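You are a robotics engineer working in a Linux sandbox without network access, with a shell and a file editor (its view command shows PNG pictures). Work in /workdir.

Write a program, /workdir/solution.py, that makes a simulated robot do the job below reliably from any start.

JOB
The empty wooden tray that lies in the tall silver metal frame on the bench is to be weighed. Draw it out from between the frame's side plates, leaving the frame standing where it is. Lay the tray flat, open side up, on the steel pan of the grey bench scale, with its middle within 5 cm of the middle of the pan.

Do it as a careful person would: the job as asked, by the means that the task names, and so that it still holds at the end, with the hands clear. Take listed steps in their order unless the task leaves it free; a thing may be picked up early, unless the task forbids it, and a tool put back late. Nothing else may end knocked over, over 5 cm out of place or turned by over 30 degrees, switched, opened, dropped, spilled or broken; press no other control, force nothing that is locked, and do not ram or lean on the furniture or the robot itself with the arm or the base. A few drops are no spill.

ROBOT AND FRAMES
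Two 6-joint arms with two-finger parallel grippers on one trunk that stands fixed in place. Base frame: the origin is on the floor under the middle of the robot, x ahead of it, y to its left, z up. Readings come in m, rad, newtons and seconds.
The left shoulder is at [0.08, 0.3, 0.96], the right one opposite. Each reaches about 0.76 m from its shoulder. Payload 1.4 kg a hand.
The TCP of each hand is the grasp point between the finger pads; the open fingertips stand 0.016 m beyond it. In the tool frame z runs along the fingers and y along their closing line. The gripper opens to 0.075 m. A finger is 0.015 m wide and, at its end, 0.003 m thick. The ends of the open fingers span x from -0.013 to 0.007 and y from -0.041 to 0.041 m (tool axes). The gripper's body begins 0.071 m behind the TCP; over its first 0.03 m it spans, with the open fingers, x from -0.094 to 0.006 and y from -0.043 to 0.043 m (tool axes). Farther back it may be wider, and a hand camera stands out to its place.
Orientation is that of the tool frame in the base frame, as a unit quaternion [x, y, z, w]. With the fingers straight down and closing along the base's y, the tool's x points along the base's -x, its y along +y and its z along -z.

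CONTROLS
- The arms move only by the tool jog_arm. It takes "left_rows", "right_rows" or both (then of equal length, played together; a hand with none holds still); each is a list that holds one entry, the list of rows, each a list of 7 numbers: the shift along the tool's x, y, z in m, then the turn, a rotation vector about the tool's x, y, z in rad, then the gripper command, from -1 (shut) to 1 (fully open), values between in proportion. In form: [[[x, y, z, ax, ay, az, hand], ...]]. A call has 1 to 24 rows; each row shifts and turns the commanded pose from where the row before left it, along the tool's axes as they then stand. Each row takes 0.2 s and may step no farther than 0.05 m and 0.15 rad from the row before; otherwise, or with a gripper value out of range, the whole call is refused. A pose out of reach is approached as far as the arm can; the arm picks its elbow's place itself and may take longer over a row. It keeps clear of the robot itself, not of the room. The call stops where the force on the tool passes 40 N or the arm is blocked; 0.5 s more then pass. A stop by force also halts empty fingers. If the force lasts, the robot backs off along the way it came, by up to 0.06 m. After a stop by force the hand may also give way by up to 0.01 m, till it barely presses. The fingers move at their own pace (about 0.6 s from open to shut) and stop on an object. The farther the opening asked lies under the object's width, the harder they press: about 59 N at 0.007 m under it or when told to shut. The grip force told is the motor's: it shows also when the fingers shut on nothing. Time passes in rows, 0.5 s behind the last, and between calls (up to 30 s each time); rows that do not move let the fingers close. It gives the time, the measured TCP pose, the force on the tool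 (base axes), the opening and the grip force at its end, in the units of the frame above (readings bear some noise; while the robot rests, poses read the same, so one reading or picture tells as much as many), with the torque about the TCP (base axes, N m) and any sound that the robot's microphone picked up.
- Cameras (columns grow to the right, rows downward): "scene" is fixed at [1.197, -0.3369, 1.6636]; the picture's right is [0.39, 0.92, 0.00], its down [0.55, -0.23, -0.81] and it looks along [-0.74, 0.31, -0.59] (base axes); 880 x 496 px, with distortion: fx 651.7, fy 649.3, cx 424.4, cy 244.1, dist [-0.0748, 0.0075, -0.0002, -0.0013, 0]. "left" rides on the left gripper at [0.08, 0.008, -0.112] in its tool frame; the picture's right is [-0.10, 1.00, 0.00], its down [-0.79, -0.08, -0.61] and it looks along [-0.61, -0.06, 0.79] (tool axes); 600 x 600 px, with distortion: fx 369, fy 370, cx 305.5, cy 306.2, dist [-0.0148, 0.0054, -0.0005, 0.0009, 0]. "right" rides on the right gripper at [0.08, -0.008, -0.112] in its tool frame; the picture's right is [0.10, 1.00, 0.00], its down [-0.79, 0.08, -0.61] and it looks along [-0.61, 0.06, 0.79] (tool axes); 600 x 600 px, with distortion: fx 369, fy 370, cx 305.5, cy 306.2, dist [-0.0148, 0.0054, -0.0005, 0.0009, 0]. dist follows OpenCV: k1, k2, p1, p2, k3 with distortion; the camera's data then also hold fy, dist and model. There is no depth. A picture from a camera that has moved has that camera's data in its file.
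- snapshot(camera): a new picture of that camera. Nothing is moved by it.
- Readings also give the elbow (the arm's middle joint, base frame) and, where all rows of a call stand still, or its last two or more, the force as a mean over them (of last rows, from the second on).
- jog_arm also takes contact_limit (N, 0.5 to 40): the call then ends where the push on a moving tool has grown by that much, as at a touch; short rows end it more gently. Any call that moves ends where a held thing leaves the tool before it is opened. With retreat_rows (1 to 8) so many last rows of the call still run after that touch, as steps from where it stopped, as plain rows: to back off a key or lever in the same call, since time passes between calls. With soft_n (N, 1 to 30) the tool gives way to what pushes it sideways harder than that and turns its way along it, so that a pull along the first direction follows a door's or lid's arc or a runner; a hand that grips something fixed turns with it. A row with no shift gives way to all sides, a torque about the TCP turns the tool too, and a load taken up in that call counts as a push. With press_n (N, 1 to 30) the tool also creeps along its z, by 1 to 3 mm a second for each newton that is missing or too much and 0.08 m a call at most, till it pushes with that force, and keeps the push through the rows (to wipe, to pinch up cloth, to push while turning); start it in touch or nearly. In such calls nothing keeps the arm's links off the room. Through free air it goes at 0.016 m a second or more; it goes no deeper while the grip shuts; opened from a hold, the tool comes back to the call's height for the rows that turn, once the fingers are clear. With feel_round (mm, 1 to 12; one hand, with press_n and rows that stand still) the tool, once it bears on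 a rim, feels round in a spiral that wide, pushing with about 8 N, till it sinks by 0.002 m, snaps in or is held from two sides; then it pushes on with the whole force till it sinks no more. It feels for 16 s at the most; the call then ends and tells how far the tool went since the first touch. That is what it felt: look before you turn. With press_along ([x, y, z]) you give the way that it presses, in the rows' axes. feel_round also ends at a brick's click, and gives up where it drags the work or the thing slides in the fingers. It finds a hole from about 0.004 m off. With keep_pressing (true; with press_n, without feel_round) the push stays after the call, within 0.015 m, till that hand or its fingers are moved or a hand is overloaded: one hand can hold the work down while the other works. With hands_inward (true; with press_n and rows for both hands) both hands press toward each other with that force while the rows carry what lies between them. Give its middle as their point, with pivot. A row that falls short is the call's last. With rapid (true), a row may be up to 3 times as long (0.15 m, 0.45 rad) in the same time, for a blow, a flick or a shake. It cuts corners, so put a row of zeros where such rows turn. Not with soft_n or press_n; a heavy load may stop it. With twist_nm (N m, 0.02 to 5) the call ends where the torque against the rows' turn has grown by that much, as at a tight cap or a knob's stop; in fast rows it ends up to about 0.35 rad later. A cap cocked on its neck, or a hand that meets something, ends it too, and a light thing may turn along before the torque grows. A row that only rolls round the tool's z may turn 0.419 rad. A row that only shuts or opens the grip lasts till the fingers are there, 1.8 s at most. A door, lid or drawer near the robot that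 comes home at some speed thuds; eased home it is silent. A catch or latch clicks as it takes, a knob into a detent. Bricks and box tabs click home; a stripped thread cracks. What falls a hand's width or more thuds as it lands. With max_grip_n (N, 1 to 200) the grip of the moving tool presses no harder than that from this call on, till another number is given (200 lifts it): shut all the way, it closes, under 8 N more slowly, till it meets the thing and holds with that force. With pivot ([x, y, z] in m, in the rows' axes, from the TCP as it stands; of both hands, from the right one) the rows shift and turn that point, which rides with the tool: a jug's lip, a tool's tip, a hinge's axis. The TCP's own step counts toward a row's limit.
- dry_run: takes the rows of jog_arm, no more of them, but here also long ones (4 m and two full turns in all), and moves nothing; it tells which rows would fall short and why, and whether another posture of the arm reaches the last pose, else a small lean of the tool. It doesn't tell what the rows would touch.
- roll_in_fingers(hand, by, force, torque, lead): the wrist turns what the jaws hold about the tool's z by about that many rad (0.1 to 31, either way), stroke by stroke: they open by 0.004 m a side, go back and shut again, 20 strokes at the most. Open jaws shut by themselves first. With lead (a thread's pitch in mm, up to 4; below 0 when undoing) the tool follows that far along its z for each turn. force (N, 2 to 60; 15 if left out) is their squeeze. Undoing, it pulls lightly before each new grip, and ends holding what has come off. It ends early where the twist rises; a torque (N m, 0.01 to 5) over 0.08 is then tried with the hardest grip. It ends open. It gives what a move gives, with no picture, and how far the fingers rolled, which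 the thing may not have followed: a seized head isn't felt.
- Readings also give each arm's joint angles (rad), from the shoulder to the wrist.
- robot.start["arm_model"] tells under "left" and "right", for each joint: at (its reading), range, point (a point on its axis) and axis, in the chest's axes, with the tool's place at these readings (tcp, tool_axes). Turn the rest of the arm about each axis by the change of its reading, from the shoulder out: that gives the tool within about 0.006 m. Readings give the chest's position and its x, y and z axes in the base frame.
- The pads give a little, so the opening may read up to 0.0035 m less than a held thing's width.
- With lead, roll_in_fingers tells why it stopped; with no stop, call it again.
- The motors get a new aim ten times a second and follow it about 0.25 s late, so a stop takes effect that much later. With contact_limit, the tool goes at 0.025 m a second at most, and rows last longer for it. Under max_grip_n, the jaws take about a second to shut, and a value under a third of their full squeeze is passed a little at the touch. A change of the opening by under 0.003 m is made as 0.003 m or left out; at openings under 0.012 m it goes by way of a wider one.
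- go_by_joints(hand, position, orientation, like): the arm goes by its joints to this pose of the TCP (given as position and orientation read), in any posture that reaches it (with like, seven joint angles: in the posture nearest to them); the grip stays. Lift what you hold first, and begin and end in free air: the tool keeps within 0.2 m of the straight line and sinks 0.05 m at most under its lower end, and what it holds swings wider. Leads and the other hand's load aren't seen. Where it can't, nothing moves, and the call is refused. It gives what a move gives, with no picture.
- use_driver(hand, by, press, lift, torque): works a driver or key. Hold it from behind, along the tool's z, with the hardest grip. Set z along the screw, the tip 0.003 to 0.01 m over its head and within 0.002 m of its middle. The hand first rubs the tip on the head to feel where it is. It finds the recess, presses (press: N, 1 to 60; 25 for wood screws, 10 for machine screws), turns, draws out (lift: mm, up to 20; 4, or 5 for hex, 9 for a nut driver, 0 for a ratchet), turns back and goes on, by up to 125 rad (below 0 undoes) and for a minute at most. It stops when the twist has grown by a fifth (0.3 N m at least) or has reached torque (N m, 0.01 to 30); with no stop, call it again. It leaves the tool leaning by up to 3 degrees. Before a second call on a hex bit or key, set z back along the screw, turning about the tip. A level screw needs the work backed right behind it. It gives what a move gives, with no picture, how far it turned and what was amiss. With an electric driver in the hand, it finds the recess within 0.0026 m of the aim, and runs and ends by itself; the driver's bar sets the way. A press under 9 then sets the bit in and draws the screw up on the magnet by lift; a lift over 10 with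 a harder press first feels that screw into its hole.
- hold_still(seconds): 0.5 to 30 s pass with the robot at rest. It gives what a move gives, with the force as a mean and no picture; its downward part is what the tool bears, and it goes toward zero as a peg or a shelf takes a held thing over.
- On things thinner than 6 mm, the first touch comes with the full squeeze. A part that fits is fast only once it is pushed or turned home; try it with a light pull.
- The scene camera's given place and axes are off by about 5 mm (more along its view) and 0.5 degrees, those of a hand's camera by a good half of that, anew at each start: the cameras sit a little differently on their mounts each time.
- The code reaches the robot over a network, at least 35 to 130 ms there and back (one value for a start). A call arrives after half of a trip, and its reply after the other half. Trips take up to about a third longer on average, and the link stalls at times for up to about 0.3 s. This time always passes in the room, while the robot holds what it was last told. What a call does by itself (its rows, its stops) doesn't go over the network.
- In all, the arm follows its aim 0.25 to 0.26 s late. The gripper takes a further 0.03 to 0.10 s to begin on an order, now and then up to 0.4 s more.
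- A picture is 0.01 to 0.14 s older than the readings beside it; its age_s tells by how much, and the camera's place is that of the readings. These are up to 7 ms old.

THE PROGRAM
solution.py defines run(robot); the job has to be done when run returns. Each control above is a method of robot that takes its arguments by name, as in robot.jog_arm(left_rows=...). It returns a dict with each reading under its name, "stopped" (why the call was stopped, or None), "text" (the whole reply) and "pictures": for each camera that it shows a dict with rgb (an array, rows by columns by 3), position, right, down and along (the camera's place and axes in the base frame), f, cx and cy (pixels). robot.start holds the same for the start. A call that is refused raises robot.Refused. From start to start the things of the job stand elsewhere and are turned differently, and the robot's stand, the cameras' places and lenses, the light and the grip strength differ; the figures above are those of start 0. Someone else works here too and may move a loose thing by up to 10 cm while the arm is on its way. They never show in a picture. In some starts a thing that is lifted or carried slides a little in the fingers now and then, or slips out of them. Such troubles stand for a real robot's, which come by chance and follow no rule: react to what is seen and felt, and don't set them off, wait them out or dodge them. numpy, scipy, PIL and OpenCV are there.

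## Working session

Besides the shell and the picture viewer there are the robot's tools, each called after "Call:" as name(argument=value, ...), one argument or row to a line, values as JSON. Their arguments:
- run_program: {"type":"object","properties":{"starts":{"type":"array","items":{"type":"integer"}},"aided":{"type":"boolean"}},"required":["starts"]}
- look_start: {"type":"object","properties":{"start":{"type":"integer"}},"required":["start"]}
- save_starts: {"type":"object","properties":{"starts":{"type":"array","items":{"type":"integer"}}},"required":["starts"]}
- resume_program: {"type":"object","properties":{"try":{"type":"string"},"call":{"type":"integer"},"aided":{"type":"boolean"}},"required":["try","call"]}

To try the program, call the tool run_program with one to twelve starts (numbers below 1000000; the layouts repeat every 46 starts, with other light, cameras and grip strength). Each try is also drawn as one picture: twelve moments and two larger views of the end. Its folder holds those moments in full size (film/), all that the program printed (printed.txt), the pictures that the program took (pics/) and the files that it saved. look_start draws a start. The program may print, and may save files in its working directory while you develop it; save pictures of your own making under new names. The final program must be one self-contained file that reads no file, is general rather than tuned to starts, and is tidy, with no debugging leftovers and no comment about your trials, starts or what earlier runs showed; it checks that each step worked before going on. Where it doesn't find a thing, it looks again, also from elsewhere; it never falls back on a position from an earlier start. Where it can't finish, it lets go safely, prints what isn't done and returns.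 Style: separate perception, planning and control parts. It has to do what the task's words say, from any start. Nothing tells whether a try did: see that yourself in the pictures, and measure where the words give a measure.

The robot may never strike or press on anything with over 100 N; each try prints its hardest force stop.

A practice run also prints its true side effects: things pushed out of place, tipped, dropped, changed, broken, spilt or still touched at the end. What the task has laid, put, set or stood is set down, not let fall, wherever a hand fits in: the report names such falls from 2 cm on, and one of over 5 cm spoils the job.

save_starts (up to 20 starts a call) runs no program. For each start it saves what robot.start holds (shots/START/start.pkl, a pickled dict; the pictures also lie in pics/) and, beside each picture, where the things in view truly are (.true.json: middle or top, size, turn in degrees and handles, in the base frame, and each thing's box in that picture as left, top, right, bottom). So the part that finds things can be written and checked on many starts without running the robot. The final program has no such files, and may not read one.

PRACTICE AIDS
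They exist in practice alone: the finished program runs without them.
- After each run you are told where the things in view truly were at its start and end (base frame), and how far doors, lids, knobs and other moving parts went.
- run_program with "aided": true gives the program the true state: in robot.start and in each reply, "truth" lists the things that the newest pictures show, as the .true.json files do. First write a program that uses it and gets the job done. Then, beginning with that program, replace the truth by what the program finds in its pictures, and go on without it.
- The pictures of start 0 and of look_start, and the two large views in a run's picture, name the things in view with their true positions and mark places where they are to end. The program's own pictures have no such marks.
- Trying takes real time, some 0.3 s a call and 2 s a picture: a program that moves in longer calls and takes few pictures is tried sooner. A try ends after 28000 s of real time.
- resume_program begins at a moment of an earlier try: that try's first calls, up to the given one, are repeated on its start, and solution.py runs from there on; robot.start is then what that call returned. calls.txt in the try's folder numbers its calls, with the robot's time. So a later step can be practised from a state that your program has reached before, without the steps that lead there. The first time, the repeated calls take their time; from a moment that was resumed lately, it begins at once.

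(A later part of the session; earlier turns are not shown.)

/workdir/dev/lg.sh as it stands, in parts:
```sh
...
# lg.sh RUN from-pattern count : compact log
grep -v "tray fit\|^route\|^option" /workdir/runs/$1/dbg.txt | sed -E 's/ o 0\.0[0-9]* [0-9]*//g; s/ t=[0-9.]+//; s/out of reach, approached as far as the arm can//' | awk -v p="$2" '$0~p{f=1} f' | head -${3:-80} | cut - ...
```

Call:
run_program(
  starts=[67,75,79,92,94,97,101,115,122,119],
)

```text
start 67: the program ran to its end; ended at 197 s after 86 calls; force stops 0; side effects: none; picture: runs/042_start67/film.png
truly, at the start (base frame, m): empty wooden tray middle [0.497, 0.02, 0.897], turned -90.0 degrees; bench scale pan top [0.557, 0.35, 0.985], turned -90.0 degrees; bench scale tare button middle [0.363, 0.29, 0.944], slid to -0.0 (shut 0.0, open 0.002); brass cartridge middle [0.559, -0.26, 0.893], turned 3.0 degrees; right bench drawer middle [0.499, -0.15, 0.752], slid to 0.0 (shut 0.0, open 0.36); brass cartridge middle [0.581, -0.26, 0.893], turned 3.0 degrees; brass cartridge middle [0.602, -0.26, 0.893], turned 3.0 degrees; brass cartridge middle [0.581, -0.46, 0.893], turned 3.0 degrees; brass cartridge middle [0.559, -0.46, 0.893], turned 3.0 degrees; brass cartridge middle [0.624, -0.26, 0.893], turned 3.0 degrees; brass cartridge middle [0.645, -0.26, 0.893], turned 3.0 degrees; bench scale middle [0.537, 0.35, 1.06], turned -90.0 degrees; brass cartridge middle [0.602, -0.46, 0.893], turned 3.0 degrees; brass cartridge middle [0.624, -0.46, 0.893], turned 3.0 degrees; part-filled wooden tray middle [0.667, -0.26, 0.893], turned -90.0 degrees; full wooden tray middle [0.667, -0.46, 0.893], turned -90.0 degrees
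truly, at the end (base frame, m): empty wooden tray middle [0.564, 0.348, 0.998], turned -90.0 degrees; bench scale pan top [0.557, 0.35, 0.985], turned -90.0 degrees; bench scale tare button middle [0.363, 0.29, 0.944], slid to -0.0 (shut 0.0, open 0.002); brass cartridge middle [0.559, -0.46, 0.893], turned 3.0 degrees; bench scale middle [0.537, 0.35, 1.06], turned -90.0 degrees; brass cartridge middle [0.581, -0.46, 0.893], turned 3.0 degrees; brass cartridge middle [0.602, -0.46, 0.893], turned 3.0 degrees; brass cartridge middle [0.624, -0.46, 0.893], turned 3.0 degrees; brass cartridge middle [0.559, -0.26, 0.893], turned 3.0 degrees; brass cartridge middle [0.645, -0.46, 0.893], turned 3.0 degrees
truly, parts that move: bench scale tare button slides from 0 (shut) to 2 (open) mm: -0 at the start, -0 to -0 on the way, -0 at the end; right bench drawer slides from 0 (shut) to 360 (open) mm: 0 at the start, 0 to 0 on the way, 0 at the end
Done: the tray lies on the pan.

start 75: the program ran to its end; ended at 197 s after 97 calls; force stops 0; side effects: none; picture: runs/042_start75/film.png
truly, at the start (base frame, m): empty wooden tray middle [0.502, 0.02, 0.897], turned -90.0 degrees; bench scale pan top [0.562, 0.35, 0.985], turned -90.0 degrees; bench scale tare button middle [0.368, 0.29, 0.944], slid to -0.0 (shut 0.0, open 0.002); brass cartridge middle [0.564, -0.26, 0.893], turned 3.0 degrees; right bench drawer middle [0.499, -0.15, 0.752], slid to 0.0 (shut 0.0, open 0.36); brass cartridge middle [0.586, -0.26, 0.893], turned 3.0 degrees; brass cartridge middle [0.607, -0.26, 0.893], turned 3.0 degrees; brass cartridge middle [0.586, -0.46, 0.893], turned 3.0 degrees; brass cartridge middle [0.564, -0.46, 0.893], turned 3.0 degrees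; brass cartridge middle [0.629, -0.26, 0.893], turned 3.0 degrees; brass cartridge middle [0.65, -0.26, 0.893], turned 3.0 degrees; brass cartridge middle [0.607, -0.46, 0.893], turned 3.0 degrees; brass cartridge middle [0.629, -0.46, 0.893], turned 3.0 degrees; bench scale middle [0.542, 0.35, 1.06], turned -90.0 degrees; part-filled wooden tray middle [0.672, -0.26, 0.893], turned -90.0 degrees; brass cartridge middle [0.65, -0.46, 0.893], turned 3.0 degrees
truly, at the end (base frame, m): empty wooden tray middle [0.569, 0.349, 0.998], turned -90.0 degrees; bench scale pan top [0.562, 0.35, 0.985], turned -90.0 degrees; bench scale tare button middle [0.368, 0.29, 0.944], slid to -0.0 (shut 0.0, open 0.002); brass cartridge middle [0.564, -0.46, 0.893], turned 3.0 degrees; bench scale middle [0.542, 0.35, 1.06], turned -90.0 degrees; brass cartridge middle [0.586, -0.46, 0.893], turned 3.0 degrees; brass cartridge middle [0.607, -0.46, 0.893], turned 3.0 degrees; brass cartridge middle [0.629, -0.46, 0.893], turned 3.0 degrees; brass cartridge middle [0.564, -0.26, 0.893], turned 3.0 degrees; brass cartridge middle [0.65, -0.46, 0.893], turned 3.0 degrees
truly, parts that move: bench scale tare button slides from 0 (shut) to 2 (open) mm: -0 at the start, -0 to -0 on the way, -0 at the end; right bench drawer slides from 0 (shut) to 360 (open) mm: 0 at the start, 0 to 0 on the way, 0 at the end
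Done: the tray lies on the pan.

start 79: the program ran to its end; ended at 202 s after 87 calls; force stops 0; side effects: none; picture: runs/042_start79/film.png
truly, at the start (base frame, m): empty wooden tray middle [0.511, 0.07, 0.897], turned -90.0 degrees; bench scale pan top [0.567, 0.4, 0.979], turned -90.0 degrees; brass cartridge middle [0.573, -0.21, 0.893], turned 3.0 degrees; brass cartridge middle [0.573, -0.41, 0.893], turned 3.0 degrees; brass cartridge middle [0.595, -0.41, 0.893], turned 3.0 degrees; brass cartridge middle [0.595, -0.21, 0.893], turned 3.0 degrees; brass cartridge middle [0.616, -0.21, 0.893], turned 3.0 degrees; brass cartridge middle [0.616, -0.41, 0.893], turned 3.0 degrees; right bench drawer middle [0.549, -0.1, 0.752], slid to 0.0 (shut 0.0, open 0.36); brass cartridge middle [0.638, -0.41, 0.893], turned 3.0 degrees; bench scale middle [0.544, 0.4, 1.054], turned -90.0 degrees; brass cartridge middle [0.638, -0.21, 0.893], turned 3.0 degrees; brass cartridge middle [0.659, -0.21, 0.893], turned 3.0 degrees; brass cartridge middle [0.659, -0.41, 0.893], turned 3.0 degrees; part-filled wooden tray middle [0.681, -0.21, 0.893], turned -90.0 degrees; full wooden tray middle [0.681, -0.41, 0.893], turned -90.0 degrees
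truly, at the end (base frame, m): empty wooden tray middle [0.58, 0.401, 0.993], turned -90.0 degrees; bench scale pan top [0.567, 0.4, 0.979], turned -90.0 degrees; bench scale middle [0.544, 0.4, 1.054], turned -90.0 degrees; brass cartridge middle [0.573, -0.41, 0.893], turned 3.0 degrees; brass cartridge middle [0.595, -0.41, 0.893], turned 3.0 degrees; brass cartridge middle [0.616, -0.41, 0.893], turned 3.0 degrees; brass cartridge middle [0.638, -0.41, 0.893], turned 3.0 degrees
truly, parts that move: right bench drawer slides from 0 (shut) to 360 (open) mm: 0 at the start, 0 to 0 on the way, 0 at the end; bench scale tare button slides from 0 (shut) to 2 (open) mm: -0 at the start, -0 to -0 on the way, -0 at the end
Done: the tray lies on the pan.

start 92: the program ran to its end; ended at 209 s after 97 calls; force stops 0; side effects: none; picture: runs/042_start92/film.png
truly, at the start (base frame, m): empty wooden tray middle [0.507, 0.07, 0.897], turned -90.0 degrees; bench scale pan top [0.567, 0.4, 0.985], turned -90.0 degrees; bench scale tare button middle [0.373, 0.34, 0.944], slid to -0.0 (shut 0.0, open 0.002); bench scale middle [0.547, 0.4, 1.06], turned -90.0 degrees; metal frame middle [0.507, 0.07, 1.045], turned -90.0 degrees; brass cartridge middle [0.569, -0.41, 0.893], turned 3.0 degrees; brass cartridge middle [0.591, -0.41, 0.893], turned 3.0 degrees; brass cartridge middle [0.612, -0.41, 0.893], turned 3.0 degrees; brass cartridge middle [0.634, -0.41, 0.893], turned 3.0 degrees; brass cartridge middle [0.569, -0.21, 0.893], turned 3.0 degrees; brass cartridge middle [0.655, -0.41, 0.893], turned 3.0 degrees
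truly, at the end (base frame, m): empty wooden tray middle [0.587, 0.398, 0.998], turned -90.0 degrees; bench scale pan top [0.567, 0.4, 0.985], turned -90.0 degrees; bench scale tare button middle [0.373, 0.34, 0.944], slid to -0.0 (shut 0.0, open 0.002); bench scale middle [0.547, 0.4, 1.06], turned -90.0 degrees; brass cartridge middle [0.569, -0.41, 0.893], turned 3.0 degrees; brass cartridge middle [0.591, -0.41, 0.893], turned 3.0 degrees; brass cartridge middle [0.612, -0.41, 0.893], turned 3.0 degrees
truly, parts that move: bench scale tare button slides from 0 (shut) to 2 (open) mm: -0 at the start, -0 to -0 on the way, -0 at the end; right bench drawer slides from 0 (shut) to 360 (open) mm: 0 at the start, 0 to 0 on the way, 0 at the end; left bench drawer slides from 0 (shut) to 360 (open) mm: 0 at the start, 0 to 0 on the way, 0 at the end
Done: the tray lies on the pan.

start 94: the program ran to its end; ended at 201 s after 86 calls; force stops 0; side effects: none; picture: runs/042_start94/film.png
truly, at the start (base frame, m): empty wooden tray middle [0.518, -0.03, 0.897], turned -90.0 degrees; bench scale pan top [0.574, 0.3, 0.98], turned -90.0 degrees; brass cartridge middle [0.58, -0.31, 0.893], turned 3.0 degrees; bench scale middle [0.551, 0.3, 1.054], turned -90.0 degrees; right bench drawer middle [0.549, -0.2, 0.752], slid to 0.0 (shut 0.0, open 0.36); brass cartridge middle [0.602, -0.31, 0.893], turned 3.0 degrees; brass cartridge middle [0.623, -0.31, 0.893], turned 3.0 degrees; brass cartridge middle [0.645, -0.31, 0.893], turned 3.0 degrees; brass cartridge middle [0.602, -0.51, 0.893], turned 3.0 degrees; brass cartridge middle [0.58, -0.51, 0.893], turned 3.0 degrees; brass cartridge middle [0.666, -0.31, 0.893], turned 3.0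 degrees; part-filled wooden tray middle [0.688, -0.31, 0.893], turned -90.0 degrees; brass cartridge middle [0.645, -0.51, 0.893], turned 3.0 degrees; brass cartridge middle [0.623, -0.51, 0.893], turned 3.0 degrees; metal frame middle [0.518, -0.03, 1.045], turned -90.0 degrees; full wooden tray middle [0.688, -0.51, 0.893], turned -90.0 degrees
truly, at the end (base frame, m): empty wooden tray middle [0.581, 0.302, 0.993], turned -90.0 degrees; bench scale pan top [0.574, 0.3, 0.98], turned -90.0 degrees; brass cartridge middle [0.58, -0.51, 0.893], turned 3.0 degrees; brass cartridge middle [0.602, -0.51, 0.893], turned 3.0 degrees; brass cartridge middle [0.623, -0.51, 0.893], turned 3.0 degrees; brass cartridge middle [0.58, -0.31, 0.893], turned 3.0 degrees; bench scale middle [0.551, 0.3, 1.054], turned -90.0 degrees; brass cartridge middle [0.645, -0.51, 0.893], turned 3.0 degrees
truly, parts that move: right bench drawer slides from 0 (shut) to 360 (open) mm: 0 at the start, 0 to 0 on the way, 0 at the end; bench scale tare button slides from 0 (shut) to 2 (open) mm: -0 at the start, -0 to -0 on the way, -0 at the end
Done: the tray lies on the pan.

start 97: the program ran to its end; ended at 245 s after 103 calls; force stops 0; side effects: none; picture: runs/042_start97/film.png
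truly, at the start (base frame, m): empty wooden tray middle [0.58, -0.275, 0.897], turned -90.0 degrees; bench scale pan top [0.64, 0.055, 0.985], turned -90.0 degrees; left bench drawer middle [0.449, 0.4, 0.752], slid to 0.0 (shut 0.0, open 0.36); bench scale tare button middle [0.446, -0.005, 0.944], slid to -0.0 (shut 0.0, open 0.002); right bench drawer middle [0.449, -0.5, 0.752], slid to 0.0 (shut 0.0, open 0.36); metal frame middle [0.58, -0.275, 1.045], turned -90.0 degrees; bench scale middle [0.62, 0.055, 1.06], turned -90.0 degrees; brass cartridge middle [0.642, -0.555, 0.893], turned 3.0 degrees
truly, at the end (base frame, m): empty wooden tray middle [0.638, 0.055, 0.998], turned -70.0 degrees; bench scale pan top [0.64, 0.055, 0.985], turned -90.0 degrees; right bench drawer middle [0.449, -0.5, 0.752], slid to 0.0 (shut 0.0, open 0.36); left bench drawer middle [0.449, 0.4, 0.752], slid to 0.0 (shut 0.0, open 0.36); metal frame middle [0.58, -0.275, 1.045], turned -90.0 degrees; brass cartridge middle [0.642, -0.555, 0.893], turned 3.0 degrees
truly, parts that move: left bench drawer slides from 0 (shut) to 360 (open) mm: 0 at the start, 0 to 0 on the way, 0 at the end; bench scale tare button slides from 0 (shut) to 2 (open) mm: -0 at the start, -0 to -0 on the way, -0 at the end; right bench drawer slides from 0 (shut) to 360 (open) mm: 0 at the start, 0 to 0 on the way, 0 at the end
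Setback: the tray slipped out of the fingers.
Done: the tray lies on the pan.

start 101: the program ran to its end; ended at 200 s after 90 calls; force stops 0; side effects: none; picture: runs/042_start101/film.png
truly, at the start (base frame, m): empty wooden tray middle [0.675, -0.13, 0.897], turned -90.0 degrees; bench scale pan top [0.735, 0.2, 0.985], turned -90.0 degrees; right bench drawer middle [0.499, -0.3, 0.752], slid to 0.0 (shut 0.0, open 0.36); bench scale tare button middle [0.541, 0.14, 0.944], slid to -0.0 (shut 0.0, open 0.002); left bench drawer middle [0.499, 0.6, 0.752], slid to 0.0 (shut 0.0, open 0.36); bench scale middle [0.715, 0.2, 1.06], turned -90.0 degrees; brass cartridge middle [0.737, -0.41, 0.893], turned 3.0 degrees
truly, at the end (base frame, m): empty wooden tray middle [0.743, 0.186, 0.998], turned -41.0 degrees; bench scale pan top [0.735, 0.2, 0.985], turned -90.0 degrees
truly, parts that move: right bench drawer slides from 0 (shut) to 360 (open) mm: 0 at the start, 0 to 0 on the way, 0 at the end; bench scale tare button slides from 0 (shut) to 2 (open) mm: -0 at the start, -0 to -0 on the way, -0 at the end; left bench drawer slides from 0 (shut) to 360 (open) mm: 0 at the start, 0 to 0 on the way, 0 at the end
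Done: the tray lies on the pan.

start 115: the program ran to its end; ended at 401 s after 162 calls; force stops 0; side effects: none; picture: runs/042_start115/film.png
truly, at the start (base frame, m): empty wooden tray middle [0.68, -0.276, 0.897], turned -90.0 degrees; bench scale pan top [0.74, 0.054, 0.985], turned -90.0 degrees; left bench drawer middle [0.549, 0.4, 0.752], slid to 0.0 (shut 0.0, open 0.36); right bench drawer middle [0.549, -0.5, 0.752], slid to 0.0 (shut 0.0, open 0.36); bench scale tare button middle [0.546, -0.006, 0.944], slid to -0.0 (shut 0.0, open 0.002); metal frame middle [0.68, -0.276, 1.045], turned -90.0 degrees
truly, at the end (base frame, m): empty wooden tray middle [0.746, 0.048, 0.998], turned -90.0 degrees; bench scale pan top [0.74, 0.054, 0.985], turned -90.0 degrees; right bench drawer middle [0.549, -0.5, 0.752], slid to 0.0 (shut 0.0, open 0.36)
truly, parts that move: left bench drawer slides from 0 (shut) to 360 (open) mm: 0 at the start, 0 to 0 on the way, 0 at the end; right bench drawer slides from 0 (shut) to 360 (open) mm: 0 at the start, 0 to 0 on the way, 0 at the end; bench scale tare button slides from 0 (shut) to 2 (open) mm: -0 at the start, -0 to -0 on the way, -0 at the end
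Setback: the tray slipped out of the fingers.
Setback: the tray has been moved.
Done: the tray lies on the pan.

start 122: the program ran to its end; ended at 210 s after 75 calls; force stops 0; side effects: none; picture: runs/042_start122/film.png
truly, at the start (base frame, m): empty wooden tray middle [0.467, -0.23, 0.897], turned -90.0 degrees; bench scale pan top [0.527, 0.1, 0.985], turned -90.0 degrees; bench scale middle [0.507, 0.1, 1.06], turned -90.0 degrees; brass cartridge middle [0.529, -0.51, 0.893], turned 3.0 degrees; metal frame middle [0.467, -0.23, 1.045], turned -90.0 degrees; brass cartridge middle [0.551, -0.51, 0.893], turned 3.0 degrees; right bench drawer middle [0.449, -0.4, 0.752], slid to 0.0 (shut 0.0, open 0.36); brass cartridge middle [0.572, -0.51, 0.893], turned 3.0 degrees; left bench drawer middle [0.449, 0.5, 0.752], slid to 0.0 (shut 0.0, open 0.36); brass cartridge middle [0.594, -0.51, 0.893], turned 3.0 degrees; brass cartridge middle [0.615, -0.51, 0.893], turned 3.0 degrees; brass cartridge middle [0.551, -0.71, 0.893], turned 3.0 degrees; brass cartridge middle [0.529, -0.71, 0.893], turned 3.0 degrees; part-filled wooden tray middle [0.637, -0.51, 0.893], turned -90.0 degrees; brass cartridge middle [0.594, -0.71, 0.893], turned 3.0 degrees; brass cartridge middle [0.572, -0.71, 0.893], turned 3.0 degrees
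truly, at the end (base frame, m): empty wooden tray middle [0.528, 0.117, 0.998], turned -39.0 degrees; bench scale pan top [0.527, 0.1, 0.985], turned -90.0 degrees; brass cartridge middle [0.529, -0.51, 0.893], turned 3.0 degrees; brass cartridge middle [0.551, -0.51, 0.893], turned 3.0 degrees; left bench drawer middle [0.449, 0.5, 0.752], slid to 0.0 (shut 0.0, open 0.36); brass cartridge middle [0.572, -0.51, 0.893], turned 3.0 degrees; metal frame middle [0.467, -0.23, 1.045], turned -90.0 degrees; brass cartridge middle [0.551, -0.71, 0.893], turned 3.0 degrees; brass cartridge middle [0.529, -0.71, 0.893], turned 3.0 degrees; brass cartridge middle [0.594, -0.51, 0.893], turned 3.0 degrees; right bench drawer middle [0.449, -0.4, 0.752], slid to 0.0 (shut 0.0, open 0.36); brass cartridge middle [0.615, -0.51, 0.893], turned 3.0 degrees; brass cartridge middle [0.572, -0.71, 0.893], turned 3.0 degrees; brass cartridge middle [0.594, -0.71, 0.893], turned 3.0 degrees; part-filled wooden tray middle [0.637, -0.51, 0.893], turned -90.0 degrees
truly, parts that move: right bench drawer slides from 0 (shut) to 360 (open) mm: 0 at the start, 0 to 0 on the way, 0 at the end; left bench drawer slides from 0 (shut) to 360 (open) mm: 0 at the start, 0 to 0 on the way, 0 at the end
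Setback: the tray has been moved.
Done: the tray lies on the pan.

start 119: the program ran to its end; ended at 202 s after 83 calls; force stops 0; side effects: none; picture: runs/042_start119/film.png
truly, at the start (base frame, m): empty wooden tray middle [0.63, -0.242, 0.897], turned -90.0 degrees; bench scale pan top [0.69, 0.088, 0.985], turned -90.0 degrees; right bench drawer middle [0.499, -0.45, 0.752], slid to 0.0 (shut 0.0, open 0.36); left bench drawer middle [0.499, 0.45, 0.752], slid to 0.0 (shut 0.0, open 0.36); bench scale tare button middle [0.496, 0.028, 0.944], slid to -0.0 (shut 0.0, open 0.002); metal frame middle [0.63, -0.242, 1.045], turned -90.0 degrees; bench scale middle [0.67, 0.088, 1.06], turned -90.0 degrees
truly, at the end (base frame, m): empty wooden tray middle [0.679, 0.069, 0.998], turned -69.0 degrees; bench scale pan top [0.69, 0.088, 0.985], turned -90.0 degrees; right bench drawer middle [0.499, -0.45, 0.752], slid to 0.0 (shut 0.0, open 0.36)
truly, parts that move: right bench drawer slides from 0 (shut) to 360 (open) mm: 0 at the start, 0 to 0 on the way, 0 at the end; left bench drawer slides from 0 (shut) to 360 (open) mm: 0 at the start, 0 to 0 on the way, 0 at the end; bench scale tare button slides from 0 (shut) to 2 (open) mm: -0 at the start, -0 to -0 on the way, -0 at the end
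Done: the tray lies on the pan.
```

```bash
cd /workdir/dev; f(){ grep -v "^route\|^option" ../runs/$1/dbg.txt | sed -E 's/ F \[[^]]*\]//g; s/ C\[[^]]*\]//g; s/ t=[0-9.]+//' | grep -B$2 -A$3 "Setback" | cut -c1-150; echo =====; }; f 042_start97 5 3; grep "^plan\|tray from" ../runs/042_start97/dbg.txt; f 042_start115 9 3;  grep "^plan\|tray from" ../runs/042_start115/dbg.txt; f 042_start122 14 16
```

```text
#31 r5 [ 0.276 -0.21 0.905 -0.091 0.824] o 0.0032 59
#32 snap scene
frame moved by [-0.6 -0.3 0.1]
#33 r1 [ 0.274 -0.211 0.905 -0.091 0.828] o 0.0032 60
#34 r4 [ 0.268 -0.213 0.927 -0.091 0.789] o 0.0 45 stopped in row 4 (right hand): the held thing left the tool; the commanded pose is now the measured
Setback: the tray slipped out of the fingers.
#35 r4 [ 0.268 -0.213 0.926 -0.088 0.789] o 0.0338 0
#36 r5 [ 0.264 -0.214 0.969 -0.088 0.782] o 0.0338 0
#37 r1 [ 0.264 -0.212 0.972 -0.084 0.788] o 0.0338 0
=====
tray from pan [-0.06 -0.325 -0.088]
plan [('right', ([-0.102, 0.07 , 0.01 , -0. , 0.855]))]
tray from pan [-0.276 -0.34 -0.092]
plan [('left', ([-0.122, 0.052, 0.011, -1.571, 0.663])), ('right', ([ 0. , -0.07 , 0.01 , -0. , 0.908]))]
tray from pan [-0.005 -0.004 0.013]
#31 r5 [ 0.416 -0.347 0.923 -0.031 0.974] o 0.0035 60
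#32 snap scene
frame moved by [-0.1 -0.4 -1.7]
#33 r5 [ 0.372 -0.347 0.922 -0.031 0.958] o 0.0035 60
#34 snap scene
frame moved by [ 4.5 0. -2.9]
#35 r1 [ 0.37 -0.347 0.921 -0.034 0.965] o 0.0035 60
#36 r1 [ 0.37 -0.345 0.921 -0.032 0.967] o 0.0035 60
#37 r4 [ 0.376 -0.347 0.964 -0.03 1.031] o 0.0 45 stopped in row 4 (right hand): the held thing left the tool; the commanded pose is now the measured 
Setback: the tray slipped out of the fingers.
#38 r4 [ 0.376 -0.347 0.964 -0.03 1.031] o 0.0339 0
#39 r5 [ 0.373 -0.347 1.004 -0.031 1.022] o 0.0339 0
#40 r1 [ 0.372 -0.346 1.01 -0.033 1.031] o 0.0339 0
--
#48 l6 [ 0.25 0.019 1.001 -0.944 0.78 ] o 0.0335 0
#49 l6 [ 0.255 -0.148 0.988 -1.565 0.919] o 0.0335 0
#50 snap scene
frame moved by [ 0.7 -0.1 0.1]
scale moved by [-1.5 1.6 -2.7]
tray fit [ 0.563 -0.264 0.898] 0.38 29 0.54
tray fit [ 0.847 -0.019 0.998] 0.15 30 0.01
tray fit [ 0.448 -0.276 0.893] 0.8 41 0.92
tray moved by [71.8 -7.3 0. ]
Setback: the tray has been moved.
#51 l6 [ 0.258 0.016 1.004 -0.96 0.763] o 0.0335 0
#52 l7 [ 0.256 0.199 1.025 -0.313 0.642] o 0.0335 0
#53 l6 [0.249 0.359 1.054 0.281 0.577] o 0.0335 0
=====
tray from pan [-0.068 -0.333 -0.088]
plan [('right', ([-0.1 , -0.07 , 0.01 , -0. , 0.908]))]
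tray from pan [-0.362 -0.313 -0.092]
plan [('left', ([-0.122, 0.048, 0.01 , -1.571, 0.908])), ('right', ([ 0. , -0.07 , 0.01 , -0. , 0.908]))]
tray from pan [-0.285 -0.314 -0.092]
plan [('left', ([-0.122, 0.045, 0.009, -1.571, 0.96 ])), ('right', ([-0.097, -0.07 , 0.009, -0. , 0.96 ]))]
tray from pan [-0.033 -0.016 0.013]
plan [('left', ([-0.097, 0.07 , 0.009, -0. , 0.96 ]))]
tray from pan [ 0.001 -0.004 0.013]
tray fit [0.401 0.177 0.894] 0.0 0 nan
tray from pan [-0.059 0.011 0.013]
plan [('left', ([ 0. , 0.07 , 0.011, -0. , 0.663]))]
#66 l4 [0.289 0.451 1.075 0.495 0.461] o 0.0338 0
#67 l4 [0.325 0.372 1.078 0.101 0.479] o 0.0338 0
#68 l4 [ 0.372 0.302 1.086 -0.296 0.511] o 0.0338 0
#69 l4 [ 0.414 0.226 1.091 -0.674 0.528] o 0.0338 0
#70 snap scene
frame moved by [-4.7 0.9 0.8]
scale moved by [ 0.2 -0.1 0.1]
tray fit [ 0.451 -0.223 0.898] 0.14 17 0.0
tray fit [0.536 0.102 0.998] 0.57 105 0.88
tray fit [0.319 0.182 0.893] 0.43 46 nan
tray moved by [73.2 7.7 0. ]
Setback: the tray has been moved.
#71 l4 [ 0.373 0.295 1.086 -0.316 0.49 ] o 0.0338 0
#72 l4 [0.33 0.375 1.078 0.102 0.487] o 0.0338 0
#73 l4 [0.288 0.448 1.077 0.487 0.465] o 0.0338 0
#74 l4 [0.244 0.521 1.068 0.869 0.432] o 0.0338 0
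#75 snap scene
tray fit [ 0.378 -0.214 0.898] 0.2 21 0.0
tray fit [0.535 0.101 0.998] 0.51 94 0.91
tray fit [0.406 0.172 0.894] 0.0 0 nan
tray from pan [0.012 0.017 0.013]
Done: the tray lies on the pan.
=====
```

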